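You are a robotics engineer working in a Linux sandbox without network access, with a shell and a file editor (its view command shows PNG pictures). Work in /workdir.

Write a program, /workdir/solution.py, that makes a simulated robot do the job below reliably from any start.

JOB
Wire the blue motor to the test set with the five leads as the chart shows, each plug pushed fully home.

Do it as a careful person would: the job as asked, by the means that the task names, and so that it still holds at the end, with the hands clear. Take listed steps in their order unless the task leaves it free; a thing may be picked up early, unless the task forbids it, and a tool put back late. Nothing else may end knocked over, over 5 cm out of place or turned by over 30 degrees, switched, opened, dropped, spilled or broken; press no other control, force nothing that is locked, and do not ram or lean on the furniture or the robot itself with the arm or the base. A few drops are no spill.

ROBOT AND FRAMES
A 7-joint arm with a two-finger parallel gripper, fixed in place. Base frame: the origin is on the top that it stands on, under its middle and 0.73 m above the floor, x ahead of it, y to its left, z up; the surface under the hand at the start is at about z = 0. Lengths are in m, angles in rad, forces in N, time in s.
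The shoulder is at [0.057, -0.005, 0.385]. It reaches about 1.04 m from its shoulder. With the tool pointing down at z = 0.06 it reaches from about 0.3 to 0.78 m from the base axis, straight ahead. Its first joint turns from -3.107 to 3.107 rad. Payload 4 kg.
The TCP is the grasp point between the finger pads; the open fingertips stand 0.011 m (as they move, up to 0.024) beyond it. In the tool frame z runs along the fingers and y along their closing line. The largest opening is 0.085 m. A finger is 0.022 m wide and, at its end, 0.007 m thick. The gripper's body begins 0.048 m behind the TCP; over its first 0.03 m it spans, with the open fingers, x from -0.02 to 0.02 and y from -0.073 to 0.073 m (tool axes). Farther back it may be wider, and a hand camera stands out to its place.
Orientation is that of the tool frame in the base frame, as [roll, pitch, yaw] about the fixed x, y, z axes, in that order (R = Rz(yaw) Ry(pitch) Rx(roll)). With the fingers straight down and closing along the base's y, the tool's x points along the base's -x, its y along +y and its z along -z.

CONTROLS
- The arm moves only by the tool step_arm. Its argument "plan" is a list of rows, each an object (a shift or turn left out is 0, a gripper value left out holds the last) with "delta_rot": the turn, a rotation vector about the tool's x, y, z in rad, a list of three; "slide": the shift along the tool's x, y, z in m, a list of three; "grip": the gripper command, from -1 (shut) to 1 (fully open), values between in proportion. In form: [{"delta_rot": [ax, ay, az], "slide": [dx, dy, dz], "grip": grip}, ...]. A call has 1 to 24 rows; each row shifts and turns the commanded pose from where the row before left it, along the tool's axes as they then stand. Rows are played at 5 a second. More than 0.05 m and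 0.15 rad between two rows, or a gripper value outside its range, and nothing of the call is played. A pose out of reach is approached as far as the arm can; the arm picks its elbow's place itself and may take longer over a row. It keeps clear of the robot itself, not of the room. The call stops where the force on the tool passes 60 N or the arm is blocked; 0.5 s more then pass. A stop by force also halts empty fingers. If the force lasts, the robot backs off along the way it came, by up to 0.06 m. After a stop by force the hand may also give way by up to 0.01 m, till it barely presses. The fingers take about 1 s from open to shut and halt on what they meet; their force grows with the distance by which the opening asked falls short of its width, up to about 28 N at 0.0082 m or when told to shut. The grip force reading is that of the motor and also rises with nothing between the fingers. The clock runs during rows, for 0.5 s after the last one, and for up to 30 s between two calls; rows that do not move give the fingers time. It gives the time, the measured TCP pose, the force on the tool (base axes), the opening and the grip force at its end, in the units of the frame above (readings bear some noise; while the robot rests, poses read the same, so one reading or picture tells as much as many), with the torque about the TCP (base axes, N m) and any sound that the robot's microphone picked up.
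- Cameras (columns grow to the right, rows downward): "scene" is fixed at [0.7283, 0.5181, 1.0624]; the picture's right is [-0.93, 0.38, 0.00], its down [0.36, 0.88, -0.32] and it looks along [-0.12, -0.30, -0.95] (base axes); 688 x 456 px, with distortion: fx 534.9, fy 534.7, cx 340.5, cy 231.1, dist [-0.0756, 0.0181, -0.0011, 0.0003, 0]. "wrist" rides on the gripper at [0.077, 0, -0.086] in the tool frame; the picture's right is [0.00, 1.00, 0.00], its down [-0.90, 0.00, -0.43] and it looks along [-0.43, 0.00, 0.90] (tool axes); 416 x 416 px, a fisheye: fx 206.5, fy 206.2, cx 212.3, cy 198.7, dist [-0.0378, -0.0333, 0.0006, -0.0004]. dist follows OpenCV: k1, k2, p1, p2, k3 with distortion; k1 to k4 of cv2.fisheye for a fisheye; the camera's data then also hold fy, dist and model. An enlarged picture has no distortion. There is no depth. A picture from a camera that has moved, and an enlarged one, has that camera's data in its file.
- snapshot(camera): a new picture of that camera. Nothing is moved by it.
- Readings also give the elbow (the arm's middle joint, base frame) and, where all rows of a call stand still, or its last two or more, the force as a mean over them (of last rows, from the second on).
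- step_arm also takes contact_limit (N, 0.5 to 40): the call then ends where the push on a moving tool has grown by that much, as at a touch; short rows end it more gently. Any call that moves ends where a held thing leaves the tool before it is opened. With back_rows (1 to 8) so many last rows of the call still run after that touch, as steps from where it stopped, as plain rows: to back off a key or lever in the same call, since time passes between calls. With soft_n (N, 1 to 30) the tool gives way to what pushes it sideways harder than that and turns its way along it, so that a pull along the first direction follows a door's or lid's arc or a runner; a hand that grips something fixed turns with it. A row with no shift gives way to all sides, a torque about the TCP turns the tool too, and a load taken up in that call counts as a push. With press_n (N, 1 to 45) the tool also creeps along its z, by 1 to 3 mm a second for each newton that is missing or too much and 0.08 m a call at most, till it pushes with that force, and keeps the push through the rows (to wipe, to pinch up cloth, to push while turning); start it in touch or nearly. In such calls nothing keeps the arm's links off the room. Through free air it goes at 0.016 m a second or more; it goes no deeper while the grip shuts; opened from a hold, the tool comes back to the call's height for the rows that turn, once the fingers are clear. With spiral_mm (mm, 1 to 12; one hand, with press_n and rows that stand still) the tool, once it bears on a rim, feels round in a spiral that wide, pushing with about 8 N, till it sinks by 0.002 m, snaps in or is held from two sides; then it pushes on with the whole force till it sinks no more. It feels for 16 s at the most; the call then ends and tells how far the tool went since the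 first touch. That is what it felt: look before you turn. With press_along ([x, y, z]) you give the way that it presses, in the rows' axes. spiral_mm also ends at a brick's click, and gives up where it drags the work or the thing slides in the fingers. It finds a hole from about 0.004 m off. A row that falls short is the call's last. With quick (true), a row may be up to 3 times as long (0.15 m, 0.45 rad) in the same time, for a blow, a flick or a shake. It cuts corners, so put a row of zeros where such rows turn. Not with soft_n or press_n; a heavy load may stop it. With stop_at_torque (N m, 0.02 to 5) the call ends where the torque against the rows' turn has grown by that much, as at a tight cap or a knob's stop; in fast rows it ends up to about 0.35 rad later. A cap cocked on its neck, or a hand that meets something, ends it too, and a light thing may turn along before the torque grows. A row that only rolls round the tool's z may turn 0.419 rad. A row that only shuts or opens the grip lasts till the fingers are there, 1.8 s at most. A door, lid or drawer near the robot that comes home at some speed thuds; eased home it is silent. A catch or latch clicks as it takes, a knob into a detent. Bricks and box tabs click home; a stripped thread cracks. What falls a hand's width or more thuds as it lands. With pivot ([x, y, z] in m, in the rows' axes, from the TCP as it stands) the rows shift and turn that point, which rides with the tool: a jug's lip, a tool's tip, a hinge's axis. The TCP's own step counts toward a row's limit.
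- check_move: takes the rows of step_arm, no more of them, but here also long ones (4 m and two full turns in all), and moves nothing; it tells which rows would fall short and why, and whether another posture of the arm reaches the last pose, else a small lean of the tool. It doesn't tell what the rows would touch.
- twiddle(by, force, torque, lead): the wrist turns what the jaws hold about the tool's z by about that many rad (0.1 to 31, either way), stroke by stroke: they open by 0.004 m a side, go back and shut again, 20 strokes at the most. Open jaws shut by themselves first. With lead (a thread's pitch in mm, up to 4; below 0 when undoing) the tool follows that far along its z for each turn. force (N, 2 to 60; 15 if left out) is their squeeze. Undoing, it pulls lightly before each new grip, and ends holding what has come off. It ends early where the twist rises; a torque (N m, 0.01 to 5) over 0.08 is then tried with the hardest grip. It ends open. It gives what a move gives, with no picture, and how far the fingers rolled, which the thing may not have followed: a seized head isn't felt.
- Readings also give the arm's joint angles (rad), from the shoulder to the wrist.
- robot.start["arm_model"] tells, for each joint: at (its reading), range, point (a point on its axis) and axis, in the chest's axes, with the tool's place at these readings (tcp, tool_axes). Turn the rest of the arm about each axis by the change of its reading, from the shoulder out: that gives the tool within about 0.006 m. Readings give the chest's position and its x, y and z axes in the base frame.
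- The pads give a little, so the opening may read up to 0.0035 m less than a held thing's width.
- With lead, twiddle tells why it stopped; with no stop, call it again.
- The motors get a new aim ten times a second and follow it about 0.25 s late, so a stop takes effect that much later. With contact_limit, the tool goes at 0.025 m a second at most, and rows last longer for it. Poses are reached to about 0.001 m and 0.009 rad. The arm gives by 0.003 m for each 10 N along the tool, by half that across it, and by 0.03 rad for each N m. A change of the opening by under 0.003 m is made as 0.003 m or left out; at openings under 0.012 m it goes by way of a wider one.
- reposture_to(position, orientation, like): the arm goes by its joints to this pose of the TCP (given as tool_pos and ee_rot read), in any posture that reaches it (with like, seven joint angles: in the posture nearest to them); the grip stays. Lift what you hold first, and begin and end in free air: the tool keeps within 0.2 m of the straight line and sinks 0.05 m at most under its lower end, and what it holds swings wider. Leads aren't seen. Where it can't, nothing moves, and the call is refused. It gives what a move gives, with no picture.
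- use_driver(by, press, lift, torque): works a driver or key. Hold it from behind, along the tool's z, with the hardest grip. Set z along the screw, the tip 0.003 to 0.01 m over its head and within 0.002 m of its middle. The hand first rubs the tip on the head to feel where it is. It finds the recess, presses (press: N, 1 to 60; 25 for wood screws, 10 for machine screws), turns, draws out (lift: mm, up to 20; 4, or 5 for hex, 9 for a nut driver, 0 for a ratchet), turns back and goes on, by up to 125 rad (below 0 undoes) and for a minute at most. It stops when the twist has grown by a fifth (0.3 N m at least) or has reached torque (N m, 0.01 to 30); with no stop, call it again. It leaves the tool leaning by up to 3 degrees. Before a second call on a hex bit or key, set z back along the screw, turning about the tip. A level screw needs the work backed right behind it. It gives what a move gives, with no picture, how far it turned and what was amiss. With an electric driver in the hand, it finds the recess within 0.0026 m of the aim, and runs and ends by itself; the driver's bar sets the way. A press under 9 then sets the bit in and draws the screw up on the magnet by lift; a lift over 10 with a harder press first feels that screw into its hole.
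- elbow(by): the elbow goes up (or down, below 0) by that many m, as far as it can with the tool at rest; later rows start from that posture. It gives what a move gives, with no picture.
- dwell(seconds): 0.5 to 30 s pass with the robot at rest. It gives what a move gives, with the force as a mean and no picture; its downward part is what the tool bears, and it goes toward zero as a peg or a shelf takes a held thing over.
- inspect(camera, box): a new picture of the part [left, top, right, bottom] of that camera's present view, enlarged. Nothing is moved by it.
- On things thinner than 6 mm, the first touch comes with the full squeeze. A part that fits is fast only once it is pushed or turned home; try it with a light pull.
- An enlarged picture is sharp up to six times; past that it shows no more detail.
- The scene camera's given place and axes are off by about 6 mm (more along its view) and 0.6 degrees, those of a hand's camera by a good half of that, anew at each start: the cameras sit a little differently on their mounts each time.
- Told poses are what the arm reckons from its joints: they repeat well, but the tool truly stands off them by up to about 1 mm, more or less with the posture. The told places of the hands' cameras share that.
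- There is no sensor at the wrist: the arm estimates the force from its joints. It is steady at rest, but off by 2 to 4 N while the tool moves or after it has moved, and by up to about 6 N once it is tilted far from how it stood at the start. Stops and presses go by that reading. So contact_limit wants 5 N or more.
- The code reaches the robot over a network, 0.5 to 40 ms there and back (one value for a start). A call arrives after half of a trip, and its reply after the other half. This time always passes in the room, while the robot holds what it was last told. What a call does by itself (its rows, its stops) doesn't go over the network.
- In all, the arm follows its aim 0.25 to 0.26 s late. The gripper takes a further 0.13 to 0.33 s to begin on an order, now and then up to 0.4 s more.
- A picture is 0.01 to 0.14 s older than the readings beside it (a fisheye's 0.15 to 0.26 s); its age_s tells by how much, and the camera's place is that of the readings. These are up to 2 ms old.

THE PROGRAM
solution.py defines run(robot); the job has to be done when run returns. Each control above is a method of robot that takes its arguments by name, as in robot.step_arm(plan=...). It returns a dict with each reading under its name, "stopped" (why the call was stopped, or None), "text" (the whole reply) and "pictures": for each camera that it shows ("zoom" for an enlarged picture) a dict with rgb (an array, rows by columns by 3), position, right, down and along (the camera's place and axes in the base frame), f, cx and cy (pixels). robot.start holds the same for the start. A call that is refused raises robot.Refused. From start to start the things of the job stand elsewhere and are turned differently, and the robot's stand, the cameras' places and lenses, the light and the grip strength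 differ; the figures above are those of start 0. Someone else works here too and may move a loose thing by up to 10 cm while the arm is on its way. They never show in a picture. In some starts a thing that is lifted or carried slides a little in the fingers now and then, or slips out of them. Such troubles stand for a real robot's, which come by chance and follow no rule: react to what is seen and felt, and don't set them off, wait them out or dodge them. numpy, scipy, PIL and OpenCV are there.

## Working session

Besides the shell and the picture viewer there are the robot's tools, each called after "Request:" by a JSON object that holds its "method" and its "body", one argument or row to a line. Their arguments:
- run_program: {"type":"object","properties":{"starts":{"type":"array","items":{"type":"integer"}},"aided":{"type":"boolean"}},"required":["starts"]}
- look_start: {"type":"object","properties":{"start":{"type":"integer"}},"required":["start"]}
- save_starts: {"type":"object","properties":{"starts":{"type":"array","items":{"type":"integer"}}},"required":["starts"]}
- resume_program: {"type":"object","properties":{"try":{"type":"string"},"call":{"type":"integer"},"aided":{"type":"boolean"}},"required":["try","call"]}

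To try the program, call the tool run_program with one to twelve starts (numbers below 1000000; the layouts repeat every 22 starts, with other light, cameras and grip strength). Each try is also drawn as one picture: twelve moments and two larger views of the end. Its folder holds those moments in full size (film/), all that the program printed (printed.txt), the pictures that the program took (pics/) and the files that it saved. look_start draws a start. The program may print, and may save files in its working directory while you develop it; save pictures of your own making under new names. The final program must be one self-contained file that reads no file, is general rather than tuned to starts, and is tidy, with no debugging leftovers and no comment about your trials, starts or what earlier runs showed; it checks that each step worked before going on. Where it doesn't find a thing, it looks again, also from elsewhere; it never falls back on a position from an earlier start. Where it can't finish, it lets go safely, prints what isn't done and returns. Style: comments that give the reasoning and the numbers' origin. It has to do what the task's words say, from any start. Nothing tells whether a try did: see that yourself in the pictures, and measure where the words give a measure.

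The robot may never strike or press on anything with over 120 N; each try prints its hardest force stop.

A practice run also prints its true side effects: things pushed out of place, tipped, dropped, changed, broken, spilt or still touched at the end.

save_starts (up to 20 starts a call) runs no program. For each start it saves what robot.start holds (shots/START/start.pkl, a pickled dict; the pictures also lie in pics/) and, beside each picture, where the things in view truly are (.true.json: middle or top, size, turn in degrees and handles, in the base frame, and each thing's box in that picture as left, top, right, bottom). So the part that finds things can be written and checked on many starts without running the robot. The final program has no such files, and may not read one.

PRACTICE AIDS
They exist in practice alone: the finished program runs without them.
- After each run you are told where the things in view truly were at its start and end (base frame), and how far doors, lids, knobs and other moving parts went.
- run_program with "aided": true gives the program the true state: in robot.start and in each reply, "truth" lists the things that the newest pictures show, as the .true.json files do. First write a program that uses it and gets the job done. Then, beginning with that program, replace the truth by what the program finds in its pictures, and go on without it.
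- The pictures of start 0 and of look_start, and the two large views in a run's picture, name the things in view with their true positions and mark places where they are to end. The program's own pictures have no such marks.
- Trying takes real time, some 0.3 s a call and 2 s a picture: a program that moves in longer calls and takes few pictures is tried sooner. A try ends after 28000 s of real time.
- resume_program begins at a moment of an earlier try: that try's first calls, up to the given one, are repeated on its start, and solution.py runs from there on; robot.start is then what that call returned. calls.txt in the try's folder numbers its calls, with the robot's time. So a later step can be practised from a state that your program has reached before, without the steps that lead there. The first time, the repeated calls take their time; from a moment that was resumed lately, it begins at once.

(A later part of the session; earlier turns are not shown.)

```bash
cd /workdir; cat src/a_base.py
```

```text
"""Wire the blue motor to the test set with the five leads.

The plugs lie flat but go in upright.  Each is therefore gripped with the hand
leaning back over its cable; a quarter turn later the plug hangs pin down, with
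the hand leaning behind the sockets and the cable falling away to the front.
Everything is found with the wrist camera, whose mount is first measured on the
socket rings.  Poses are 4 x 4 matrices; lengths are in m, angles in rad.
"""
import contextlib
import functools
import itertools

import cv2
import numpy as np
from scipy.optimize import least_squares
from scipy.spatial.transform import Rotation

rad = np.radians
UP = np.array([0.0, 0.0, 1.0])

# The chart: lead colour -> (test set socket, motor socket).  The order suits the motor:
# the hand leans over its back row and toward the test set, so the front row (U2, Z1)
# comes first, and each row is filled from the shaft's side.
CHART = {"black": ("N1", "U2"), "yellow": ("CAP", "Z1"), "green": ("PE", "E"),
         "blue": ("N2", "Z2"), "red": ("L", "U1")}

# Device frames sit in the middle of the socket panel: u (x) along the socket rows,
# v (y) toward the front, z up.  Sizes were measured in enlarged pictures.
MOTOR_SOCKETS = {"U1": (0.038, -0.018), "Z2": (0.0, -0.018), "E": (-0.038, -0.018),
                 "Z1": (0.019, 0.018), "U2": (-0.019, 0.018)}
SET_SOCKETS = {"L": (0.08, 0.037), "N1": (0.04, 0.037), "CAP": (0.0, 0.037),
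               "N2": (-0.04, 0.037), "PE": (-0.08, 0.037)}
MOTOR_HEIGHT, SET_HEIGHT = 0.138, 0.070
RING_RADIUS = 0.0085

# A plug's frame sits on the front face of its eight-sided body, z along the pin.
PLUG_RADIUS, BODY, TAPER, PIN = 0.0065, 0.0296, 0.01, 0.016
CABLE_LENGTH, CABLE_RADIUS = 0.58, 0.002

# Tool frame: the camera is on its +x side.  Nearly shut, the pads end 0.024 m
# beyond the TCP; they are 0.022 m wide and 0.007 m thick there.
TIP_Z, PAD_HALF, PAD_THICK = 0.024, 0.011, 0.007
CAMERA_AT = np.array([0.077, 0.0, -0.086])
FULL_GAP = 0.085
# Angle between tool and pin.  At 42 degrees the hand clears the table by 0.04 m at
# the pick-up, and the camera clears the panel by as much at the socket.
SLANT = rad(42)


class Trouble(Exception):
    """A step didn't work; the caller looks again and makes a new attempt."""


# ---------------------------------------------------------------- geometry

def turn(vector):
    return Rotation.from_rotvec(vector).as_matrix()


def rotvec(matrix):
    return Rotation.from_matrix(matrix).as_rotvec()


def frame(position=(0, 0, 0), rotation=np.eye(3)):
    pose = np.eye(4)
    pose[:3, :3], pose[:3, 3] = rotation, position
    return pose


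def flat_frame(x, y, z, yaw):
    return frame((x, y, z), turn(UP * yaw))


def nudge(change):
    """The small motion given by three shifts and a rotation vector."""
    return frame(change[:3], turn(change[3:]))


def inverse(pose):
    return frame(-pose[:3, :3].T @ pose[:3, 3], pose[:3, :3].T)


def apply(pose, points):
    return np.asarray(points, float) @ pose[:3, :3].T + pose[:3, 3]


def shifted(pose, shift):
    return frame(pose[:3, 3] + shift, pose[:3, :3])


def raised_to(pose, z):
    return shifted(pose, UP * max(0.0, z - pose[2, 3]))


def blend(a, b, part):
    between = turn(part * rotvec(a[:3, :3].T @ b[:3, :3]))
    return frame(a[:3, 3] + part * (b[:3, 3] - a[:3, 3]), a[:3, :3] @ between)


def apart(a, b):
    """Distance and angle between two poses."""
    return np.linalg.norm(b[:3, 3] - a[:3, 3]), np.linalg.norm(rotvec(a[:3, :3].T @ b[:3, :3]))


def in_steps(start, way, step=0.04, angle=0.13):
    """The poses after `start` on straight lines through `way`."""
    poses = []
    for a, b in zip([start] + list(way), way):
        distance, swing = apart(a, b)
        count = int(max(1, np.ceil(distance / step), np.ceil(swing / angle)))
        poses += [blend(a, b, (i + 1) / count) for i in range(count)]
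    return poses


def bearing(vector):
    return np.arctan2(vector[1], vector[0])


def wrap(angle):
    return (angle + np.pi) % (2 * np.pi) - np.pi


def hand_rotation(side, tilt):
    """Fingers down with the camera toward the bearing `side`, then tilted that way."""
    return turn(UP * side) @ np.diag([1.0, -1.0, -1.0]) @ turn([0, tilt, 0])


def lying_plug(x, y, yaw, z=PLUG_RADIUS):
    """A plug flat on the bench, with its x up and its pin toward the bearing `yaw`."""
    return frame((x, y, z), hand_rotation(yaw, np.pi / 2))


# ---------------------------------------------------------------- what the hand can hit

@functools.lru_cache(maxsize=None)
def hand_points(gap):
    """Points on the hand's outline, 0.01 m apart or less, in the tool frame."""
    inner = gap / 2
    # Blocks as (x from, x to, y from, y to, z from, z to), mirrored in y; taken from
    # side and front views of the hand.
    blocks = [(-PAD_HALF, PAD_HALF, inner, inner + PAD_THICK, 0.014, TIP_Z),
              (-PAD_HALF, PAD_HALF, inner, inner + 0.013, -0.015, 0.014),
              (-0.015, 0.015, inner, inner + 0.034, -0.030, -0.015),
              (-0.015, 0.015, inner, 0.050 + inner / 2, -0.048, -0.030),
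              (-0.016, 0.016, 0.0, 0.065 + inner / 5, -0.085, -0.048),
              (-0.021, 0.021, 0.0, 0.043, -0.103, -0.060),
              (-0.055, -0.032, 0.0, 0.022, -0.127, -0.084),     # box opposite the camera
              (0.063, 0.099, 0.0, 0.014, -0.120, -0.084),       # camera
              (0.035, 0.079, 0.0, 0.047, -0.167, -0.139)]       # vision module
    points = []
    for block in blocks:
        axes = [np.linspace(a, b, int(np.ceil((b - a) / 0.01)) + 1)
                for a, b in zip(block[::2], block[1::2])]
        grid = np.array(list(itertools.product(*axes)))
        on_face = np.isclose(grid, block[::2]) | np.isclose(grid, block[1::2])
        points += [grid[on_face.sum(1) >= 2] * (1, side, 1) for side in (1, -1)]
    around = np.linspace(0, 2 * np.pi, 16, endpoint=False)
    points += [np.c_[0.039 * np.cos(around), 0.039 * np.sin(around), np.full(16, z)]
               for z in np.arange(-0.103, -0.26, -0.015)]
    return np.vstack(points)


class Box:
    def __init__(self, pose, low, high):
        low, high = np.array(low, float), np.array(high, float)
        self.pose = pose @ frame((low + high) / 2)
        self.half = (high - low) / 2

    def distance(self, points):
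        out = np.abs((points - self.pose[:3, 3]) @ self.pose[:3, :3]) - self.half
        return np.linalg.norm(np.maximum(out, 0), axis=-1) + np.minimum(out.max(-1), 0)

    def corners(self):
        return apply(self.pose, self.half * list(itertools.product((-1, 1), repeat=3)))


def finger_boxes(pose, gap):
    """Boxes that hold all that the camera sees of the hand; opening draws the tips back."""
    tip = TIP_Z + 0.002 - 0.013 * (gap / FULL_GAP) ** 2
    blocks = [((-0.013, gap / 2 - 0.002, -0.02), (0.013, gap / 2 + 0.015, tip)),
              ((-0.02, gap / 2 - 0.012, -0.09), (0.02, 0.08, tip - 0.036)),
              ((-0.03, 0.0, -0.12), (0.03, 0.08, -0.045))]
    return [Box(pose @ frame(rotation=turn(UP * half)), low, high) for low, high in blocks for half in (0, np.pi)]


def clearance(boxes, points):
    return np.min([box.distance(points) for box in boxes], axis=0)


def hand_clearance(boxes, poses, gap):
    """For each tool pose, the least distance from the hand to the boxes."""
    poses = np.asarray(poses)
    points = hand_points(round(gap, 3)) @ poses[:, :3, :3].transpose(0, 2, 1) + poses[:, None, :3, 3]
    return clearance(boxes, points).min(1)


# The robot's own stand (plate and pole) is fixed in the base frame.
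STAND = [Box(frame(), (-0.10, -0.135, 0.0), (0.135, 0.225, 0.105)),
         Box(frame(), (-0.085, 0.135, 0.1), (-0.025, 0.195, 1.2))]
BENCH = Box(frame(), (-2, -2, -1), (2, 2, 0))
CABLE_ZONE = Box(frame(), (-2, -2, -1), (2, 2, 0.215))     # seated cables arch up to here


class Device:
    """The motor or the test set: its pose, its sockets and which of them are wired."""

    def __init__(self, name, height, sockets, solids):
        self.name, self.height, self.sockets, self.solids = name, height, sockets, solids
        self.pose = None
        self.wired = {}

    def socket(self, name):
        return self.pose @ frame((*self.sockets[name], 0))

    def boxes(self):
        return [Box(self.pose, low, high) for low, high in self.solids]

    def plug_boxes(self):
        """Seated plugs with their tapers; the cables above them give way."""
        return [Box(self.socket(name), (-half, -half, 0), (half, half, top))
                for name in self.wired for half, top in ((PLUG_RADIUS, BODY), (0.004, BODY + TAPER + 0.004))]


def new_motor():
    return Device("motor", MOTOR_HEIGHT, MOTOR_SOCKETS, [
        ((-0.058, -0.045, -0.04), (0.058, 0.045, 0.0)),           # terminal box
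        ((-0.085, -0.058, -0.138), (0.113, 0.058, -0.045)),       # body, lower part
        ((-0.085, -0.042, -0.05), (0.113, 0.042, -0.02)),         # body, upper part
        ((-0.054, -0.062, -0.138), (0.054, 0.062, -0.128)),       # feet
        ((-0.114, -0.007, -0.086), (-0.08, 0.007, -0.071))])      # shaft


def new_test_set():
    return Device("test set", SET_HEIGHT, SET_SOCKETS, [((-0.12, -0.07, -0.07), (0.12, 0.07, 0.0))])


# ---------------------------------------------------------------- the arm

class ArmModel:
    """Kinematics for many postures at once, to foresee where straight moves lead."""

    def __init__(self, start):
        model, chest = start["arm_model"], np.array(start["chest position"])
        self.at = np.array(model["at"])
        self.low, self.high = np.array(model["range"]).T
        self.points = np.array(model["point"]) + chest
        self.axes = np.array(model["axis"]) / np.linalg.norm(model["axis"], axis=1)[:, None]
        self.tool = frame(np.array(model["tcp"]) + chest,
                          Rotation.from_matrix(np.array(model["tool_axes"]).T).as_matrix())

    def forward(self, q):
        """Tool position and rotation, and each joint's point and axis."""
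        rotation, shift = np.tile(np.eye(3), (len(q), 1, 1)), np.zeros((len(q), 3))
        points, axes = [], []
        for point, axis, angle in zip(self.points, self.axes, (q - self.at).T):
            points.append(rotation @ point + shift)
            axes.append(rotation @ axis)
            rotation = rotation @ turn(angle[:, None] * axis)
            shift = points[-1] - rotation @ point
        return (rotation @ self.tool[:3, 3] + shift, rotation @ self.tool[:3, :3],
                np.stack(points, 1), np.stack(axes, 1))

    def solve(self, q, pose, rounds):
        """Least joint motion to the pose, as the robot does it; also tells who got there."""
        for _ in range(rounds):
            position, rotation, points, axes = self.forward(q)
            # Angles count as the arc that they make at 0.3 m, the length of the hand.
            error = np.c_[pose[:3, 3] - position, 0.3 * rotvec(pose[:3, :3] @ rotation.transpose(0, 2, 1))]
            jacobian = np.concatenate([np.cross(axes, position[:, None] - points), 0.3 * axes], 2)
            normal = jacobian.transpose(0, 2, 1) @ jacobian + 2e-4 * np.eye(6)
            step = (jacobian @ np.linalg.solve(normal, error[..., None]))[..., 0]
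            step *= 0.4 / np.maximum(0.4, np.abs(step).max(1, keepdims=True))
            q = np.clip(q + step, self.low, self.high)
        return q, np.linalg.norm(error, axis=1) < 0.002

    def room(self, q, boxes):
        """Clearance of the links (0.05 m thick), and margin to the joints' ends."""
        points = self.forward(q)[2]
        # Upper arm, forearm and the first half of the wrist; the rest counts as hand.
        links = np.stack([points[:, a] + part * length * (points[:, b] - points[:, a])
                          for a, b, length in ((2, 3, 1), (3, 5, 1), (5, 6, 0.5)) for part in (0.25, 0.5, 0.75, 1)], 1)
        # A straight elbow is an end, too: the arm's reach ends there.
        margin = np.minimum(np.minimum(q - self.low, self.high - q).min(1), 0.7 * (np.abs(q[:, 3]) - 0.2))
        return clearance(boxes, links).min(1) - 0.05, margin

    def follow(self, q, poses, boxes):
        """Postures at the end of the poses, and each run's merit (-inf where it fails)."""
        q, merit = q.copy(), np.full(len(q), np.inf)
        for pose in poses:
            alive = np.flatnonzero(merit > -np.inf)
            if not len(alive):
                break
            ahead, there = self.solve(q[alive], pose, 4)
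            free, margin = self.room(ahead, boxes)
            # A leap of a joint means a singular posture, where the real arm may go another way.
            leap = np.abs(ahead - q[alive]).max(1)
            good = there & (free > 0.012) & (margin > 0.06) & (leap < 0.55)
            here = np.minimum.reduce([free / 0.08, margin / 0.35, (0.6 - leap) / 0.3, np.ones(len(alive))])
            merit[alive] = np.minimum(merit[alive], np.where(good, here, -np.inf))
            q[alive] = ahead
        return q, merit

    def postures(self, pose):
        """A spread of postures for the pose: elbow swung either way, wrist flipped or not."""
        toward = bearing(pose[:3, 3] - 0.3 * pose[:3, 2])
        seeds = np.array([(toward + 0.55 * swing, 0.8, swing, 1.5, roll, bend, spin)
                          for swing in (-1.2, -0.6, 0.0, 0.6, 1.2) for roll in (-2.2, 0.0, 2.2)
                          for bend in (-1.0, 1.0) for spin in (-2.0, 0.0, 2.0)])
        q, there = self.solve(seeds, pose, 25)
        return q[there & (q[:, 1] > -0.3)]


class Arm:
    """The robot's controls in terms of poses."""

    def __init__(self, robot):
        self.robot = robot
        self.reading = robot.start
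        self.model = ArmModel(robot.start)
        self.wall = None
        self.sounds = ""        # all that was heard since someone cleared it

    @property
    def pose(self):
        return frame(self.reading["tool_pos"], Rotation.from_euler("xyz", self.reading["ee_rot"]).as_matrix())

    @property
    def joints(self):
        return np.array([self.reading["joint angles"]])

    @property
    def gap(self):
        return self.reading["finger_gap"]

    @property
    def force(self):
        return np.array(self.reading["contact_force"])

    @staticmethod
    def rows(poses):
        steps = [inverse(a) @ b for a, b in zip(poses, poses[1:])]
        return [{"slide": step[:3, 3].tolist(), "delta_rot": rotvec(step[:3, :3]).tolist()} for step in steps]

    def play(self, rows, **options):
        """Play rows; False if the call was stopped."""
        self.reading = self.robot.step_arm(plan=rows, **options)
        self.sounds += "".join(line for line in self.reading["text"].splitlines() if line.startswith("heard"))
        return not self.reading["stopped"]

    def wall_room(self, poses):
        """The links' least distance from the wall, from here through the poses."""
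        if self.wall is None:
            return np.inf
        postures = [self.joints]
        for pose in poses:
            postures.append(self.model.solve(postures[-1], pose, 3)[0])
        return self.model.room(np.vstack(postures[1:]), [self.wall])[0].min()

    def attempt(self, way, step=0.04, angle=0.13, **options):
        """Go through the poses on straight lines; False if the arm was stopped on the way."""
        poses = in_steps(self.pose, way, step, angle)
        rows = self.rows([self.pose] + poses)
        while rows:
            # The arm picks its elbow's place itself, and the model foresees that (to 0.03 m)
            # only for some 0.2 m.  So it goes in parts, and the elbow is raised off the wall.
            count = min(24, round(0.2 / step))
            if self.wall_room(poses[:count]) < 0.0:
                with contextlib.suppress(self.robot.Refused):
                    self.reading = self.robot.elbow(by=0.15)
                if self.wall_room(poses[:count]) < min(-0.02, self.wall_room([self.pose]) - 0.002):
                    return False
            if not self.play(rows[:count], **options):
                return False
            rows, poses = rows[count:], poses[count:]
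        return True

    def move(self, way, **options):
        if not self.attempt(way, **options):
            raise Trouble(f"the arm stopped: {self.reading['stopped'] or 'its elbow is at the wall'}")
        distance, angle = apart(self.pose, way[-1])
        if distance > 0.008 or angle > 0.05:
            raise Trouble("the arm fell short")

    def settle_at(self, pose, within=0.0006):
        """Move, then take out what joint friction leaves (about 0.001 m)."""
        for _ in range(4):
            self.move([pose], step=0.02)
            if apart(self.pose, pose)[0] < within:
                break

    def reaches(self, way):
        """The robot's own verdict on a way from here; it knows its body better than the model."""
        return not self.robot.check_move(plan=self.rows([self.pose] + list(way))).get("would fall short")

    def open_to(self, gap):
        self.play([{"grip": 2 * gap / FULL_GAP - 1}])

    def rest(self, seconds=0.5):
        self.reading = self.robot.dwell(seconds=seconds)

    def swing(self, path):
        """Go by joints through the postures, in stages too short for the robot to take another way."""
        here = self.joints[0]
        for joints, following in zip(path, [*path[1:], np.inf]):
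            if np.abs(following - here).max() > 0.9:
                here = joints
                position, rotation = (part[0] for part in self.model.forward(joints[None])[:2])
                try:
                    self.reading = self.robot.reposture_to(
                        position=position.tolist(), orientation=Rotation.from_matrix(rotation).as_euler("xyz").tolist(),
                        like=joints.tolist())
                except self.robot.Refused:
                    return False
                if self.reading["stopped"]:
                    raise Trouble(f"the arm stopped: {self.reading['stopped']}")
        return True

    def swing_path(self, goal, boxes):
        """Postures from here to the goal that keep off everything, or None."""
        parts = np.linspace(0, 1, 25)[1:, None]
        for lift in (0.0, 0.3, 0.6):        # of the shoulder, half way
            path = self.joints + parts * (goal - self.joints) - lift * np.sin(np.pi * parts) * np.eye(7)[1]
            poses = [frame(*pose) for pose in zip(*self.model.forward(path)[:2])]
            if (self.model.room(path, boxes)[0].min() > 0.01
                    and hand_clearance(boxes + [CABLE_ZONE], poses, self.gap).min() > 0.012):
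                return path
        return None

    def best_merit(self, way, boxes):
        return self.model.follow(self.model.postures(way[0]), in_steps(way[0], way), boxes)[1].max(initial=-np.inf)

    def travel(self, way, boxes, least=0.0):
        """Go to way[0] in a posture that does all the rest with the `least` merit; False if there is none."""
        model, rest, there = self.model, in_steps(way[0], way), in_steps(self.pose, way[:1])
        straight, merit = model.follow(self.joints, there, boxes)
        if (merit[0] > 0.3 and model.follow(straight, rest, boxes)[1][0] > max(least, 0.6)
                and hand_clearance(boxes, there, self.gap).min() > 0.01 and self.reaches(way)):
            self.move(way[:1])
            if model.follow(self.joints, rest, boxes)[1][0] > max(least, 0.3):
                return True
        q = np.vstack([straight, model.postures(way[0])])
        merit = model.follow(q, rest, boxes)[1]
        if merit.max() <= least:
            return False
        # Among equals: the elbow high, and little way to go.
        liking = merit + 0.5 * model.forward(q)[2][:, 3, 2] - 0.03 * np.abs(q - self.joints).sum(1)
        paths = (self.swing_path(q[i], boxes) for i in np.argsort(-liking)[:15] if merit[i] > least)
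        for path in itertools.islice((path for path in paths if path is not None), 3):
            if self.swing(path) and self.reaches(way):
                self.move(way[:1])
                return True
        return False
```

```bash
cd /workdir; cat src/d_job.py
```

```text
# ---------------------------------------------------------------- the workplace

CRUISE_Z = 0.25         # the lowest point of the hand passes over seated cables at this height
CAMERA_TILT = rad(25.5)  # the camera looks this far off the tool's z, toward the fingers


def aloft(pose):
    return shifted(pose, UP * max(0.0, CRUISE_Z - apply(pose, hand_points(0.02))[:, 2].min()))


def view_pose(target, distance, side, tilt, aim):
    """The tool pose that shows the target `aim` above the picture's middle, clear of the fingers."""
    rotation = hand_rotation(side, tilt)
    ray = np.array([np.sin(aim - CAMERA_TILT), 0, np.cos(aim - CAMERA_TILT)])
    return frame(target - rotation @ (CAMERA_AT + distance * ray), rotation)


class Cell:
    """What is known of the workplace, and the ways to look at it."""

    def __init__(self, robot):
        self.robot, self.arm = robot, Arm(robot)
        self.motor, self.test_set = new_motor(), new_test_set()
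        self.devices = (self.motor, self.test_set)
        self.mount = np.eye(4)
        self.lens = robot.start["pictures"]["wrist"]
        self.bench = None       # frame on the front edge, level with the test set: x along it, y outward
        self.backdrop = []
        self.overview, self.loose = None, []

    def obstacles(self):
        boxes = STAND + self.backdrop
        for device in self.devices:
            if device.pose is not None:
                boxes = boxes + device.boxes() + device.plug_boxes()
        return boxes

    def set_bench(self, edge):
        """Lay the bench frame on that edge, and keep the arm off the chart and the wall."""
        self.bench = edge @ frame((apply(inverse(edge), self.test_set.pose[:3, 3])[0], 0, 0))
        # The chart (0.42 m wide, 0.265 m high) stands behind the test set, 0.40 m or more
        # from the edge, and leans back by 33 degrees.
        chart = Box(self.bench @ frame((0, -0.40, 0), turn([rad(33), 0, 0])), (-0.3, -0.1, 0), (0.3, 0, 0.32))
        # The bench is 0.70 m deep.  The elbow is 0.02 m thicker than the links, and strays by 0.04 m.
        self.arm.wall = Box(self.bench, (-2, -2, -1), (2, -0.64, 2))
        self.backdrop = [chart, self.arm.wall]

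    def on_bench(self, points):
        """Points in the bench frame."""
        return apply(inverse(self.bench), points)

    def snapshot(self):
        return Picture(self.robot.snapshot(camera="wrist")["pictures"]["wrist"], self.mount)

    def enlarge(self, points):
        """An enlarged picture of the part of the wrist camera's view that holds the points."""
        # The camera's told place rides with the tool, so the lens's first picture tells the box.
        lens = Picture(self.lens, self.mount)
        lens.pose = self.arm.pose @ frame(CAMERA_AT, turn([0, -CAMERA_TILT, 0]) @ turn(UP * np.pi / 2)) @ self.mount
        # Beyond 125 px from the middle an undistorted picture spends its pixels on the rim.
        pixels = np.clip(lens.project(points), lens.centre - 125, lens.centre + 125)
        middle = (pixels.min(0) + pixels.max(0)) / 2
        half = max(np.ptp(pixels, axis=0).max() / 2, 35)       # six times is the sharpest
        middle = np.clip(middle, lens.centre - 125 + half, lens.centre + 125 - half)
        box = np.round(np.r_[middle - half, middle + half]).astype(int).tolist()
        return Picture(self.robot.inspect(camera="wrist", box=box)["pictures"]["zoom"], self.mount)

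    def rise(self):
        above = aloft(self.arm.pose)
        if apart(self.arm.pose, above)[0] > 0.005:
            self.arm.attempt([above])

    def go_to(self, poses):
        """Take the hand to the first of the poses that it can get to from above."""
        self.rise()
        boxes = self.obstacles() + [BENCH]
        for pose in poses:
            way = [aloft(pose), pose]
            if hand_clearance(boxes, in_steps(way[0], way), self.arm.gap).min() < 0.012:
                continue
            if self.arm.travel(way, boxes):
                self.arm.move([pose])
                self.arm.rest()
                return True
        return False

    def look_down(self, target, distance, side, aim=rad(15)):
        """Put the camera over the target, with its side as near to `side` as the arm allows."""
        return self.go_to(view_pose(target, distance, side + rad(swing), CAMERA_TILT - aim + rad(lean), aim)
                          for lean in (0, 20, -20) for swing in (0, 45, -45, 90, -90, 180))

    def spot(self, device, picture, centre, reach):
        """Take the device's rough pose from a wide picture, if it shows there."""
        score, pose = match_panel(picture, device, centre, reach, rad(np.arange(-180, 180, 6)))
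        # A panel in full view correlates by 0.6 to 0.8, other things by 0.45 at most.
        if score > 0.5:
            device.pose = match_panel(picture, device, pose[:3, 3], 0.02,
                                      bearing(pose[:3, 0]) + rad(np.arange(-6, 6.1, 1.5)))[1]
        return score > 0.5

    def find_devices(self):
        """Rough poses of both devices, from the first picture or from high above the bench."""
        picture, centre = Picture(self.lens, self.mount), np.array([0.45, 0.1, 0.1])
        lookouts = iter([(15, 0.5, 0), (-20, 0.5, 0), (50, 0.45, 0), (0, 0.6, -90), (0, 0.4, -90), (-60, 0.45, 0)])
        while not all([device.pose is not None or self.spot(device, picture, centre, 0.35) for device in self.devices]):
            toward, radius, side = next(lookouts, (None,) * 3)
            if toward is None:
                raise Trouble("the motor or the test set is nowhere to be seen")
            centre = np.array([radius * np.cos(rad(toward)), radius * np.sin(rad(toward)), 0.1])
            self.look_down(centre, 0.37, rad(toward + side))
            picture = self.snapshot()
        # The devices stand in a row along the bench, within 8 degrees, some 0.3 m from its edge.
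        across = self.test_set.pose[:3, 3] - self.motor.pose[:3, 3]
        yaw = bearing(across / np.linalg.norm(across) + self.motor.pose[:3, 0] + self.test_set.pose[:3, 0])
        self.set_bench(flat_frame(*self.test_set.pose[:2, 3], 0.0, yaw) @ frame((0, 0.3, 0)))
        self.take_edge(Picture(self.robot.start["pictures"]["scene"], np.eye(4)))

    def take_edge(self, picture):
        contrast, edge = find_edge(picture, self.bench)
        if contrast > 0.3:      # the true edge has 0.45 or more
            self.set_bench(edge)

    def read_rings(self, device, reach, names):
        """An enlarged picture of those sockets, and the rings found in it."""
        around = np.vstack([plane_grid(device.socket(name), *[0.01 + reach] * 3).reshape(-1, 3) for name in names])
        picture = self.enlarge(around)
        return picture, find_rings(picture, device, reach)

    def survey(self):
        """Find both devices and measure the camera's mount on their rings."""
        self.find_devices()
        # Views from several sides and slants tell a shifted camera from a shifted device.
        views = [(self.test_set, 0, 20), (self.test_set, -90, -25), (self.test_set, -90, 20),
                 (self.motor, -90, -25), (self.motor, 0, 20), (self.motor, 90, 20), (self.motor, -90, 40)]
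        sightings = []
        for device, side, tilt in views:
            middle = apply(device.pose, (*np.mean(list(device.sockets.values()), axis=0), 0))
            side = bearing(device.pose[:3, 0]) + rad(side)
            if not self.go_to(view_pose(middle, 0.21, side + rad(swing), rad(tilt), rad(10)) for swing in (0, 30, -30)):
                continue
            picture, rings = self.read_rings(device, 0.012, device.sockets)
            if len(rings) >= 4:
                pose, misfit = fit_panel(picture, device, rings, np.array([0.01, 0.01, 0.003, 0.01, 0.01, 0.1]))
                if misfit < 0.0004:
                    device.pose = pose
                    sightings.append((picture, device, rings))
        if any(sum(seen is device for _, seen, _ in sightings) < 2 for device in self.devices):
            raise Trouble("too few good views of the sockets")
        self.mount, poses = calibrate(sightings)
        for device, pose in poses.items():
            device.pose = pose

    def bench_view(self, picture, centre, radius):
        return BenchView(picture, centre, radius, self.bench, self.obstacles() + finger_boxes(self.arm.pose, self.arm.gap))

    def lookouts(self, device):
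        """Places (u, v, camera side) in the bench frame to look down on, the device's own end first."""
        motor = self.on_bench(self.motor.pose[:3, 3])[0]
        ends = [(motor - 0.13, -0.13, np.pi), (0.14, -0.13, 0.0)]
        own, other = ends if device is self.motor else ends[::-1]
        return [own, (motor / 2, -0.17, -np.pi / 2), (own[0], -0.27, own[2]), other, (motor / 2, -0.05, own[2])]

    def overlook(self, u, v, side):
        """Look down on that part of the bench, and note the loose plugs there."""
        centre = apply(self.bench, (u, v, 0))
        if not self.look_down(centre, 0.38, bearing(self.bench[:3, 0]) + side):
            return []
        self.overview = self.bench_view(self.snapshot(), centre, 0.36)
        self.loose = self.overview.plugs()
        return self.loose

    def measure_edge(self):
        """The scene camera puts the edge up to 0.025 m off, and plugs lie as near to it as that."""
        middle = apply(self.bench, (-0.15, -0.1, 0))
        if self.look_down(middle, 0.45, bearing(self.bench[:3, 1]), aim=0.0):
            self.take_edge(self.snapshot())

    def look_closer(self, plug):
        """The plug as an enlarged picture shows it, or None if there is none after all."""
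        around = plane_grid(frame(plug.middle), 0.045, 0.045, 0.045).reshape(-1, 3)
        picture = self.enlarge(around)
        view = self.bench_view(picture, plug.middle, 0.06)
        seen = view.plug_near(plug.colour, plug.middle)
        if seen.likeness < 0.35 or not view.sees(seen.middle):
            return None
        return Plug(plug.colour, fit_outline(picture, seen.pose, (0, 0.0015, 0.0025, 0.06, 0, 0)), seen.likeness, view)

    def look_along(self, plug):
        """The pieces of a plug's cable, from an enlarged picture in which the fingers hide none of it."""
        middle = apply(plug.pose, (0, 0, -0.13))
        if not self.look_down(middle, 0.36, bearing(-self.bench[:3, 1])):
            return []
        picture = self.enlarge(plane_grid(frame(middle), 0.13, 0.13, 0.13).reshape(-1, 3))
        return list(self.bench_view(picture, middle, 0.13).cable(plug))

    def find_plug(self, colour, device):
        for u, v, side in self.lookouts(device):
            centre = apply(self.bench, (u, v, 0))
            plugs = [plug for plug in self.overlook(u, v, side) if plug.colour == colour]
            # Sure ones first, and of a lead's two plugs the nearer.
            for plug in sorted(plugs, key=lambda plug: np.linalg.norm(plug.middle - centre) + (plug.likeness < 0.55)):
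                camera = self.overview.picture
                if np.abs(camera.project(plug.middle) - camera.centre).max() > 100:
                    self.look_down(plug.middle, 0.38, bearing(self.bench[:3, 0]) + side)
                seen = self.look_closer(plug)
                if seen:
                    self.loose = [other for other in self.loose if other is not plug]
                    return seen
        raise Trouble(f"no loose {colour} plug is to be seen")
```

```bash
cd /workdir; cat src/e_job.py
```

```text
# ---------------------------------------------------------------- the job

HOVER = 0.045           # height above a grip for the last look
LOOK_GAP = 0.04         # the fingers leave the plug and its surroundings in view
HIGH = PIN + 0.095      # height above a seat at which the pin passes over the arches of seated cables
OVER = PIN + 0.06       # height above a seat from which the rings are measured
BACK_OFF = frame((0, 0, -0.04))     # along the fingers, this takes the pads off a seated plug


class Grip:
    """A way to take a lying plug, or a piece of its cable.

    The pads meet it `back` behind its front face, tilted by `tilt` toward the camera's
    side (the pin's, unless `flip`) and rolled by `roll` about the plug.  They open to
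    `gap`, and their lowest corner comes down to `floor` above the bench.
    """

    def __init__(self, back, gap, tilt=np.pi / 2 - SLANT, roll=0.0, flip=False, floor=0.0):
        self.back, self.gap, self.tilt, self.roll, self.flip, self.floor = back, gap, tilt, roll, flip, floor

    def pose(self, plug):
        sink = (plug[2, 3] - self.floor - (self.gap / 2 + PAD_THICK) * abs(np.sin(self.roll))) / np.cos(self.roll)
        # The plug's axis cuts a chord off the pad's lowest corner; its middle is the grip point.
        slope = np.tan(max(self.tilt, 1e-3))
        ahead = (min(sink / slope, 2 * PAD_HALF) - sink * slope) / 2
        point = np.array([-PAD_HALF, 0, TIP_Z]) + turn([0, -self.tilt, 0]) @ (ahead, 0, -sink)
        rotation = turn(plug[:3, 2] * self.roll) @ hand_rotation(bearing(plug[:3, 2]) + np.pi * self.flip, self.tilt)
        return frame(apply(plug, (0, 0, -self.back)) - rotation @ point, rotation)

    def along(self):
        """The stretch of the plug beside which the pads are lower than a cable's top."""
        reach = 0.0055 if self.tilt > 0.5 else PAD_HALF
        return -self.back + np.linspace(-reach, reach, 12)

    def lands_free(self, plug):
        """Whether the pads come down on bare bench, and shut without catching a cable."""
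        across = np.arange(plug.pose[2, 3] + 0.0025, self.gap / 2 + PAD_THICK + 0.0005, 0.001)
        return plug.view.clutter(plug.pose, np.r_[across, -across], self.along(), but=plug.colour) < 0.85

    def is_crossed(self, plug):
        """Whether another cable lies across the plug just there."""
        return plug.view.clutter(plug.pose, (-0.003, 0.0, 0.003), self.along(), but=plug.colour) > 0.85


# Grips from which a plug can go straight into its socket.  Nearer than 0.018 m to the
# front the pads would meet the panel, farther than 0.024 m they would leave the body.
FINE_GRIPS = [Grip(back, gap) for gap in (0.022, 0.018) for back in (0.021, 0.024, 0.018)]
# Grips that only serve to move a plug to a bare spot, the best first.  A tilt adds reach,
# a roll leans the hand off a device, and a floor keeps the pads above cables.
TILTS = ((0, False), (20, False), (0, True), (20, True), (35, False), (48, False), (35, True))
BODY_GRIPS = [Grip(back, 0.018, rad(tilt), rad(roll), flip, floor)
              for rolls, floor in (((0,), 0.0), ((12, -12), 0.0), ((0,), 0.0045))
              for tilt, flip in TILTS for back in (0.015, 0.023, 0.008) for roll in rolls if tilt <= 20 or not floor]
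CABLE_GRIPS = [Grip(0.0, 0.013, rad(tilt), flip=flip) for tilt, flip in TILTS[:5]]


class Wiring(Cell):
    def __init__(self, robot):
        super().__init__(robot)
        self.trail = []         # while a lead is held: the poses that lead back to where it lay
        self.misses = []        # tool poses of grips that didn't work

    def has_missed(self, pose):
        return any(distance < 0.007 and angle < 0.2 for distance, angle in (apart(pose, miss) for miss in self.misses))

    def tether_allows(self, colour, points, length):
        """Whether the points are in reach of that much cable from the lead's seated plug, if it has one."""
        tops = [apply(device.socket(name), UP * (BODY + TAPER)) for device in self.devices
                for name, wired in device.wired.items() if wired == colour]
        # The bends at both ends and round the devices take up 0.08 m.
        return np.all([np.linalg.norm(points - top, axis=-1) < length - 0.08 for top in tops], axis=0)

    def neighbours_clear(self, grip, plug):
        """The least distance from the hand, in the grip's pose, to other loose plugs."""
        boxes = [box for other in self.loose if np.linalg.norm(other.middle - plug[:3, 3]) < 0.15
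                 for box in other.boxes()]
        return hand_clearance(boxes, [grip.pose(plug)], grip.gap).min() if boxes else 1.0

    def descent(self, grip, plug):
        """The way down to a grip and the hand's least distance to the devices on it."""
        pose = grip.pose(plug)
        way = [aloft(pose), shifted(pose, UP * HOVER), pose]
        boxes = self.obstacles()
        return way, min(hand_clearance(boxes, in_steps(way[0], way[1:2]), LOOK_GAP).min(),
                        hand_clearance(boxes, in_steps(way[1], way[2:], step=0.015), grip.gap).min())

    def seats(self, device, socket, held):
        """The plug's poses at home, with the tool's, in which the hand clears seated plugs.

        The hand always leans back: at the front or sides its camera would hook a cable.
        """
        for lean in rad([-90, -75, -105, -60, -120, -45]):
            home = device.socket(socket) @ frame(rotation=hand_rotation(lean, 0))
            seat = home @ inverse(held)
            way = in_steps(shifted(seat, UP * OVER), [seat, seat @ BACK_OFF], step=0.01)
            if hand_clearance(self.obstacles() + [BENCH], way, 0.02).min() > 0.001:
                yield lean, seat

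    def sweep(self, device, seat):
        """Poses with the pin just clear of the panel, from behind the socket to before it.

        Seated cables arch over their neighbours, and would get pinched under a plug that
        came straight down.  Coming from behind, the plug pushes them away to the front.
        """
        poses = [shifted(seat, UP * (PIN + 0.002) + device.pose[:3, 1] * v) for v in (-0.025, -0.018, -0.01, 0, 0.009)]
        free = np.minimum(*(hand_clearance(self.obstacles(), [shifted(pose, UP * z) for pose in poses], 0.013)
                            for z in (0.0, OVER - PIN)))
        return [pose for pose, room in zip(poses, free) if room > 0.003] or poses[3:4]

    def carries(self, start, device, seat, held):
        """Ways from a grip to above a seat; the plug comes in from the front, trailing its cable."""
        lift, behind = shifted(start, UP * 0.03), self.sweep(device, seat)[0]
        front = shifted(seat, UP * HIGH + device.pose[:3, 1] * 0.09)
        for swing, rise in ((0.5, 0.6), (0.2, 0.85), (0.0, 0.85), (0.2, 1.2)):
            middle = frame(blend(lift, front, 0.6)[:3, 3], blend(lift, front, swing)[:3, :3])
            middle[2, 3] = lift[2, 3] + rise * (front[2, 3] - lift[2, 3])
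            way = [lift, middle, front, raised_to(behind, front[2, 3]), raised_to(behind, seat[2, 3] + OVER)]
            poses = in_steps(lift, way[1:], step=0.02)
            tips = np.array([apply(pose @ held, (0, 0, PIN)) for pose in poses])
            if min(hand_clearance(self.obstacles(), poses, 0.013).min(), clearance(self.obstacles(), tips).min()) > 0.003:
                yield way

    def routes(self, grip, plug, device, socket):
        """Whole ways from a grip to the socket, each with the hand's lean there and the carry."""
        start = grip.pose(plug)
        held = inverse(start) @ plug
        for lean, seat in self.seats(device, socket, held):
            for carry in itertools.islice(self.carries(start, device, seat, held), 2):
                yield [start] + carry + [self.sweep(device, seat)[0], seat, seat @ BACK_OFF], lean, carry

    def approach(self, lead_in, routes):
        """Go to the start of `lead_in` in a posture that does for it and one of the routes; returns that, or None."""
        for least in (0.55, 0.3, 0.0):
            for route in routes:
                if self.arm.travel(lead_in + route[0], self.obstacles() + [BENCH], least):
                    return route
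        return None

    def take(self, plug, device, socket):
        """Take a plug where it lies, if it can go straight to its socket from there.

        Returns its pose in the hand, the hand's lean at the socket and the carry, or None.
        """
        def suits(grip):
            # A neighbour that is brushed by a millimetre just rolls aside.
            return (grip.lands_free(plug) and not grip.is_crossed(plug) and not self.has_missed(grip.pose(plug.pose))
                    and self.neighbours_clear(grip, plug.pose) > -0.001 and self.descent(grip, plug.pose)[1] > 0.005)

        grip = next(filter(suits, FINE_GRIPS), None)
        route = grip and self.approach(self.descent(grip, plug.pose)[0], list(self.routes(grip, plug.pose, device, socket)))
        if not route:
            self.debug("noroute" if grip else "nogrip", [(int(g.lands_free(plug)), int(g.is_crossed(plug)), round(1000 * self.neighbours_clear(g, plug.pose)), round(1000 * self.descent(g, plug.pose)[1])) for g in FINE_GRIPS[3:4]])
            return None
        return self.pick_up(self.look_again(plug, grip).pose, grip), *route[1:]

    def look_again(self, plug, grip):
        """From above the plug: go down till the camera is close, and tell exactly where the plug is."""
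        self.arm.open_to(LOOK_GAP)
        self.arm.move([shifted(grip.pose(plug.pose), UP * HOVER)])
        self.arm.rest()
        seen = self.look_closer(plug)
        if not seen or np.linalg.norm(seen.middle - plug.middle) > 0.008 or abs(wrap(seen.yaw - plug.yaw)) > 0.25:
            raise Trouble(f"the {plug.colour} plug is not where it was")
        return seen

    def shut_on(self, piece, grip):
        """From just above a plug or a piece of cable: go down and shut.  Returns its pose in the hand."""
        arm, pose = self.arm, grip.pose(piece)
        # A touch on the bench fixes the plug's depth in the pads better than the told pose does.
        arm.attempt([shifted(pose, -UP * (0.0 if grip.floor else 0.004))], step=0.004, contact_limit=7)
        if arm.pose[2, 3] - pose[2, 3] > 0.0028:
            raise Trouble("the fingers landed on something")
        arm.open_to(0)
        self.trail = [arm.pose]
        if abs(arm.gap - 2 * piece[2, 3]) > 0.002:
            raise Trouble("the fingers didn't get the lead alone")
        return inverse(pose) @ piece

    def pick_up(self, piece, grip):
        arm, pose = self.arm, grip.pose(piece)
        self.misses.append(pose)
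        arm.open_to(grip.gap)
        arm.move([shifted(pose, UP * 0.03)])
        arm.settle_at(shifted(pose, UP * 0.016))
        held = self.shut_on(piece, grip)
        self.misses.pop()
        return held

    def carry(self, way):
        self.trail += way
        self.arm.move(way, step=0.025, angle=0.1)

    def lower(self, pose):
        self.arm.attempt([shifted(pose, UP * 0.001)], step=0.005, contact_limit=7)

    def let_go(self):
        self.arm.open_to(min(self.arm.gap + 0.009, FULL_GAP))
        self.trail = []
        self.arm.attempt([shifted(self.arm.pose, UP * 0.03)], step=0.015)

    def bare_spots(self, plug, device, socket):
        """Poses near the plug from which it could go straight to its socket, the best first."""
        way_out = bearing(self.bench[:3, 0]) + (np.pi if device is self.motor else 0)
        shifts = np.arange(-0.2, 0.201, 0.01)
        trials = np.array(list(itertools.product(shifts, shifts, rad([0, 15, -15, 30, -30]))))
        fronts = apply(flat_frame(*plug.pose[:3, 3], way_out), trials * (1, 1, 0))
        pins = np.c_[np.cos(way_out + trials[:, 2]), np.sin(way_out + trials[:, 2]), np.zeros(len(trials))]
        # The pads need 0.02 m to each side of the body, the pin and the tail half as much.
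        along, need = np.array([(0.012, 0.01), (-0.008, 0.017), (-0.02, 0.021), (-0.032, 0.019), (-0.05, 0.008)]).T
        points = fronts[:, None] + along[:, None] * pins[:, None]
        spare = (self.overview.bare_radius(points, plug.colour) - need).min(1)
        inland = -self.on_bench(points)[..., 1].max(1)
        # Sideways is best: forward drags the cable, and back lays it in loops.  Every grip
        # reaches from 0.33 to 0.76 m.
        radius = np.linalg.norm(fronts, axis=1)
        merit = (np.minimum(spare, 0.012) - 0.08 * np.hypot(1.2 * trials[:, 0], trials[:, 1]) - 0.008 * np.abs(trials[:, 2])
                 + 0.15 * np.minimum(inland, 0.09) - 0.05 * np.abs(radius - np.clip(radius, 0.33, 0.76)))
        allowed = ((spare > -0.003) & (inland > 0.045) & self.tether_allows(plug.colour, points[:, -1], CABLE_LENGTH)
                   & (np.hypot(*trials[:, :2].T) + 0.05 * np.abs(trials[:, 2]) > 0.015))
        grip, judged = FINE_GRIPS[0], []
        for i in np.flatnonzero(allowed)[np.argsort(-merit[allowed])]:
            spot = lying_plug(*fronts[i, :2], way_out + trials[i, 2])
            if (all(np.linalg.norm(fronts[i] - other) > 0.035 for other in judged)
                    and hand_clearance(self.obstacles(), [grip.pose(spot)], grip.gap).min() > 0.015):
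                judged.append(fronts[i])
                if any(self.arm.best_merit(way, self.obstacles() + [BENCH]) > 0.25
                       for way, _, _ in self.routes(grip, spot, device, socket)):
                    yield spot

    def holds(self, plug):
        """Ways to take a lead in order to move its plug, the surest first.

        Each is a grip, what it takes, and how far that lies behind the plug's front.
        """
        def risk(hold):
            grip, piece, back = hold
            return (max(0.0, 0.001 - self.neighbours_clear(grip, piece.pose)) / 0.001 + 3 * grip.is_crossed(piece)
                    + (1 + 4 * grip.tilt if grip.floor else 3 * (not grip.lands_free(piece)))
                    + 4 * self.has_missed(grip.pose(piece.pose)) + 5 * back * (1 + 2 * grip.tilt))

        def feasible(hold):
            way, room = self.descent(hold[0], hold[1].pose)
            return room > 0.004 and self.arm.best_merit(way, self.obstacles() + [BENCH]) > 0

        holds = sorted(((grip, plug, 0.0) for grip in BODY_GRIPS), key=risk)
        yield from filter(feasible, [hold for hold in holds if risk(hold) < 2])
        holds = [hold for hold in holds if risk(hold) >= 2]
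        holds += [(grip, piece, back) for back, piece in self.look_along(plug)[1::2] for grip in CABLE_GRIPS]
        yield from filter(feasible, sorted(holds, key=risk))

    def way_aside(self, grip, piece, back, spot):
        """The way on which a hold brings its plug to the spot, or None."""
        start, end = grip.pose(piece.pose), grip.pose(spot @ frame((piece.pose[2, 3] - spot[2, 3], 0, -back)))
        if back:
            # Hanging by its cable the plug touches down pin first, and is laid as the hand goes back.
            over = shifted(end, UP * (back + PIN) + spot[:3, 2] * (back + PIN))
            way = [shifted(start, UP * 0.02), raised_to(blend(start, over, 0.5), over[2, 3] + 0.015),
                   shifted(over, UP * 0.01), shifted(end, UP * 0.015), end]
            ways = [way] if self.tether_allows(piece.colour, over[:3, 3], CABLE_LENGTH + 0.06 - back) else []
        else:
            # The last bit goes pin first, which lays the cable straight behind the plug.
            before = shifted(end, UP * 0.025 - spot[:3, 2] * 0.02)
            ways = [[shifted(start, UP * 0.025), before, shifted(end, UP * 0.01), end],
                    [aloft(start), aloft(before), before, shifted(end, UP * 0.01), end]]
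        return next((way for way in ways
                     if hand_clearance(self.obstacles(), in_steps(way[0], way, step=0.02), grip.gap).min() > 0.004), None)

    @staticmethod
    def pivot(grip, spot):
        """Poses from a grip on the plug at the spot to the first fine grip, with the pads just off the bench."""
        stages = np.linspace(*[(each.back, each.gap, each.tilt, each.roll) for each in (grip, FINE_GRIPS[0])], 4)
        return [shifted(Grip(*stage).pose(spot), UP * 0.002) for stage in stages[1:]]

    def regrip(self, grip, spot):
        """Change to a fine grip.  The pads stay round the plug, or its cable would swing it back."""
        fine = FINE_GRIPS[0]
        for _ in range(3):
            self.arm.open_to(0.017)
            self.arm.move(self.pivot(grip, spot))
            meant = self.shut_on(spot, fine)
            slip = (inverse(meant) @ self.held_pose(meant))[2, 3]
            self.debug("slip", round(slip * 1000, 1))
            if abs(slip) < 0.0025:
                return meant
            grip, spot = fine, spot @ frame(UP * slip)
        raise Trouble("the cable keeps drawing the plug out of the pads")

    def take_aside(self, plug, device, socket):
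        """Move a plug to a bare spot.  Returns as take() does; None if the plug had to be let go there."""
        spots = list(itertools.islice(self.bare_spots(plug, device, socket), 4))
        for (grip, piece, back), spot in ((hold, spot) for hold in self.holds(plug) for spot in spots):
            down, way = self.descent(grip, piece.pose)[0], self.way_aside(grip, piece, back, spot)
            if not way:
                continue
            route = None if back or grip.flip else self.approach(
                down + way + self.pivot(grip, spot), list(self.routes(FINE_GRIPS[0], spot, device, socket))[:3])
            if route or self.arm.travel(down + way, self.obstacles() + [BENCH]):
                self.debug("rough", vars(grip), self.on_bench([plug.pose[:3, 3], piece.pose[:3, 3], spot[:3, 3]])[:, :2].round(2).tolist())
                self.pick_up((piece if back else self.look_again(plug, grip)).pose, grip)
                self.carry(way[:-1])
                self.lower(way[-1])
                if route:
                    self.trail = [way[-1]]
                    return self.regrip(grip, spot), *route[1:]
                self.let_go()
                return None
        raise Trouble(f"there is no way to get at the {plug.colour} plug")

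    def rakes(self, plug):
        """Ways on which the shut fingers come down behind a plug, or else on it, and draw it into the open."""
        body = apply(plug.pose, (0, 0, -0.02)) * (1, 1, 0)
        towards = bearing(self.bench[:3, 1]) + rad(np.arange(0, 360, 20))
        outs = np.c_[np.cos(towards), np.sin(towards), np.zeros(len(towards))]
        gain = clearance(self.obstacles(), body + 0.035 * outs) - clearance(self.obstacles(), body)
        for behind, i, lean, camera in itertools.product((0.011, -0.003), np.argsort(-gain)[:5], rad([0, 20]), (-1, 1)):
            # The hand shows its narrow side to what is in the way, and may lean away from it.
            rotation = hand_rotation(bearing(camera * outs[i]), -camera * lean)
            start = frame(body - behind * outs[i] - rotation @ (camera * PAD_HALF, 0, TIP_Z), rotation)
            way = [aloft(start), shifted(start, UP * 0.02), start, shifted(start, outs[i] * 0.04)]
            if gain[i] > 0.015 and hand_clearance(self.obstacles(), in_steps(way[0], way, step=0.015), 0.0).min() > 0.003:
                yield way

    def rake(self, plug):
        """Draw out a plug that lies too near to something for any grip; False if it doesn't, or can't be."""
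        if any(self.descent(grip, plug.pose)[1] > 0.004 for grip in BODY_GRIPS if not grip.floor):
            return False
        arm = self.arm
        for way in self.rakes(plug):
            if not self.has_missed(way[2]) and arm.travel(way, self.obstacles() + [BENCH]):
                self.misses.append(way[2])
                arm.open_to(0)
                arm.move(way[1:2])
                arm.settle_at(way[1])
                arm.attempt([shifted(way[2], -UP * 0.003)], step=0.004, contact_limit=7)
                height = arm.pose[2, 3] - way[2][2, 3]
                self.debug("rake", round(height, 4), self.on_bench(plug.middle)[:2].round(2).tolist())
                # It clears the bench by 0.001 m, or bears on the plug by as much.
                lift = UP * (height + (0.001 if height < 0.003 else -0.001))
                arm.attempt([shifted(pose, lift) for pose in way[2:]], step=0.005, contact_limit=15)
                return True
        return False

    def held_pose(self, held):
        """The plug's pose in the hand, as the camera sees it now."""
        plug = self.arm.pose @ held
        picture = self.enlarge(apply(plug, plug_patch((-0.012, 0.012), (-BODY - 0.012, PIN + 0.004))))
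        return inverse(self.arm.pose) @ fit_held(picture, plug)

    def remeasure(self, device, socket):
        """Correct the device's pose by its free rings, seen in the posture in which the plug goes in."""
        free = sorted((name for name in device.sockets if name not in device.wired),
                      key=lambda name: np.linalg.norm(np.subtract(device.sockets[name], device.sockets[socket])))
        picture, rings = self.read_rings(device, 0.005, free[:3])
        if not rings:       # a cable may hide the last one; the pin will tell
            self.debug("norings")
            return
        pose, misfit = fit_panel(picture, device, rings, np.array([0.003, 0.003, 0.0005, 0.001, 0.001, 0.005]))
        if misfit > 0.0004:
            raise Trouble(f"the sockets of the {device.name} don't fit their pattern")
        self.debug("rings", list(rings), device.socket(socket), pose @ frame((*device.sockets[socket], 0)))
        device.pose = pose

    def enter(self, device, seat):
        """Put the pin into the hole, and tell whether it went in; `seat` is the tool's pose with the plug home."""
        arm = self.arm

        def depth():
            return PIN + seat[2, 3] - arm.pose[2, 3]

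        sweep = self.sweep(device, seat)
        if not arm.attempt([shifted(sweep[0], UP * 0.004)], step=0.005, contact_limit=15):
            return False
        arm.attempt([sweep[0], sweep[-1]], step=0.005, contact_limit=8)
        arm.settle_at(shifted(seat, UP * (PIN + 0.003)))
        # The pin slides in for 0.009 m against 6 N at most, so more force means it is on the rim.
        arm.attempt([shifted(seat, UP * (PIN - 0.008))], step=0.002, contact_limit=10)
        if depth() < 0.002:
            self.debug("spiral", round(depth(), 4))
            arm.play([{}] * 3, press_n=10, spiral_mm=4, press_along=(arm.pose[:3, :3].T @ -UP).tolist())
        return depth() > 0.002

    def push_home(self):
        """Push the entered plug till its catch snaps, and tell whether it did."""
        arm, start = self.arm, self.arm.pose
        # The catch takes about 18 N, and the outstretched arm gives by up to 0.015 m under 30 N.
        arm.attempt([shifted(start, -UP * 0.032)], step=0.002, contact_limit=28)
        self.debug("push", "snap" in arm.sounds, round((arm.pose[2, 3] - start[2, 3]) * 1000, 1))
        # In giving, the arm also presses sideways, which can wedge the pin.  Small circles free it.
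        for radius, force in ((0.001, 25), (0.0018, 28), (0.0012, 33)):
            if "snap" in arm.sounds or arm.pose[2, 3] < start[2, 3] - 0.014:
                break
            circle = [shifted(arm.pose, radius * np.array([np.cos(part), np.sin(part), 0])) for part in rad(np.arange(0, 360, 45))]
            arm.play(arm.rows([arm.pose] + circle + [arm.pose]), press_n=force, press_along=(start[:3, :3].T @ -UP).tolist())
            self.debug("circle", "snap" in arm.sounds, round((arm.pose[2, 3] - start[2, 3]) * 1000, 1), arm.force.tolist())
        return "snap" in arm.sounds

    def draw_out(self, seat):
        """Draw the pin straight out; never so hard that the device comes along."""
        arm = self.arm
        arm.attempt([shifted(arm.pose, UP * 0.002)], step=0.002)
        drawn = arm.attempt([raised_to(arm.pose, seat[2, 3] + PIN + 0.01)], step=0.003, contact_limit=18)
        if not drawn or arm.gap < 0.011:
            self.let_go()
            raise Trouble("the plug is stuck short of home")

    def wire(self, colour, device, socket, meant, lean, carry):
        """Take the plug in the hand to its socket and push it home; `meant` is its pose in the hand."""
        arm = self.arm
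        self.carry(carry)
        for _ in range(3):
            arm.rest()
            self.remeasure(device, socket)
            held = self.held_pose(meant)
            self.debug("over", meant, held)
            seat = device.socket(socket) @ frame(rotation=hand_rotation(lean, 0)) @ inverse(held)
            # 0.005 m of depth stand for a swing of 15 degrees, more than the hole can right.
            if abs((inverse(meant) @ held)[0, 3]) > 0.005 or hand_clearance(device.boxes(), [seat], 0.013).min() < 0:
                raise Trouble("the plug has slid in the fingers")
            arm.sounds = ""
            if self.enter(device, seat) and self.push_home():
                arm.open_to(0.022)
                self.trail, device.wired[socket] = [], colour
                arm.attempt([arm.pose @ BACK_OFF], step=0.02)
                return
            self.draw_out(seat)
            arm.move([raised_to(arm.pose, carry[-1][2, 3]), carry[-1]], step=0.02)
        raise Trouble("the plug doesn't go home")

    def recover(self):
        """Take a lead that is still held back to where it lay, and free the hand."""
        arm = self.arm
        if self.trail and arm.gap > 0.002:
            nearest = int(np.argmin([apart(arm.pose, pose)[0] for pose in self.trail]))
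            if nearest == 0 or arm.attempt(self.trail[nearest:0:-1], step=0.005, angle=0.03, contact_limit=18):
                self.lower(self.trail[0])
            self.let_go()
        self.trail = []
        self.rise()

    def connect(self, colour, device, socket, attempts):
        """Get a plug of that colour into the socket, if it takes no more than so many attempts."""
        for _ in range(attempts):
            if socket in device.wired:
                return
            self.debug("=====", colour, device.name)
            try:
                plug = self.find_plug(colour, device)
                taken = self.take(plug, device, socket)
                if not taken and not self.rake(plug):
                    taken = self.take_aside(plug, device, socket)
                if taken:
                    self.wire(colour, device, socket, *taken)
            except Trouble as trouble:
                self.debug("TROUBLE", trouble)
                self.recover()

    def last_look(self):
        for device in self.devices:
            middle = apply(device.pose, (*np.mean(list(device.sockets.values()), axis=0), 0.015))
            for side, tilt in ((-90, 0), (90, 0), (-70, 0)):
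                side = bearing(device.pose[:3, 0]) + rad(side)
                if self.go_to(view_pose(middle, 0.26, side + rad(swing), rad(tilt), rad(-8)) for swing in (0, 30, -30)):
                    self.enlarge(np.array([apply(device.socket(name), [(-0.012, -0.012, 0), (0.012, 0.012, 0.045)]) for name in device.sockets]).reshape(-1, 3))

    def work(self):
        self.survey()
        self.measure_edge()
        # Lead by lead: a cable that is fast at both ends can't be swept away by the next.  The
        # test set comes first, as its lower panel takes up too little cable to drag the other plug.
        for colour, sockets in CHART.items():
            for attempts in (4, 3):
                for device, socket in zip((self.test_set, self.motor), sockets):
                    self.connect(colour, device, socket, attempts)
        self.last_look()
        self.rise()

    def debug(self, *a):
        pass
```

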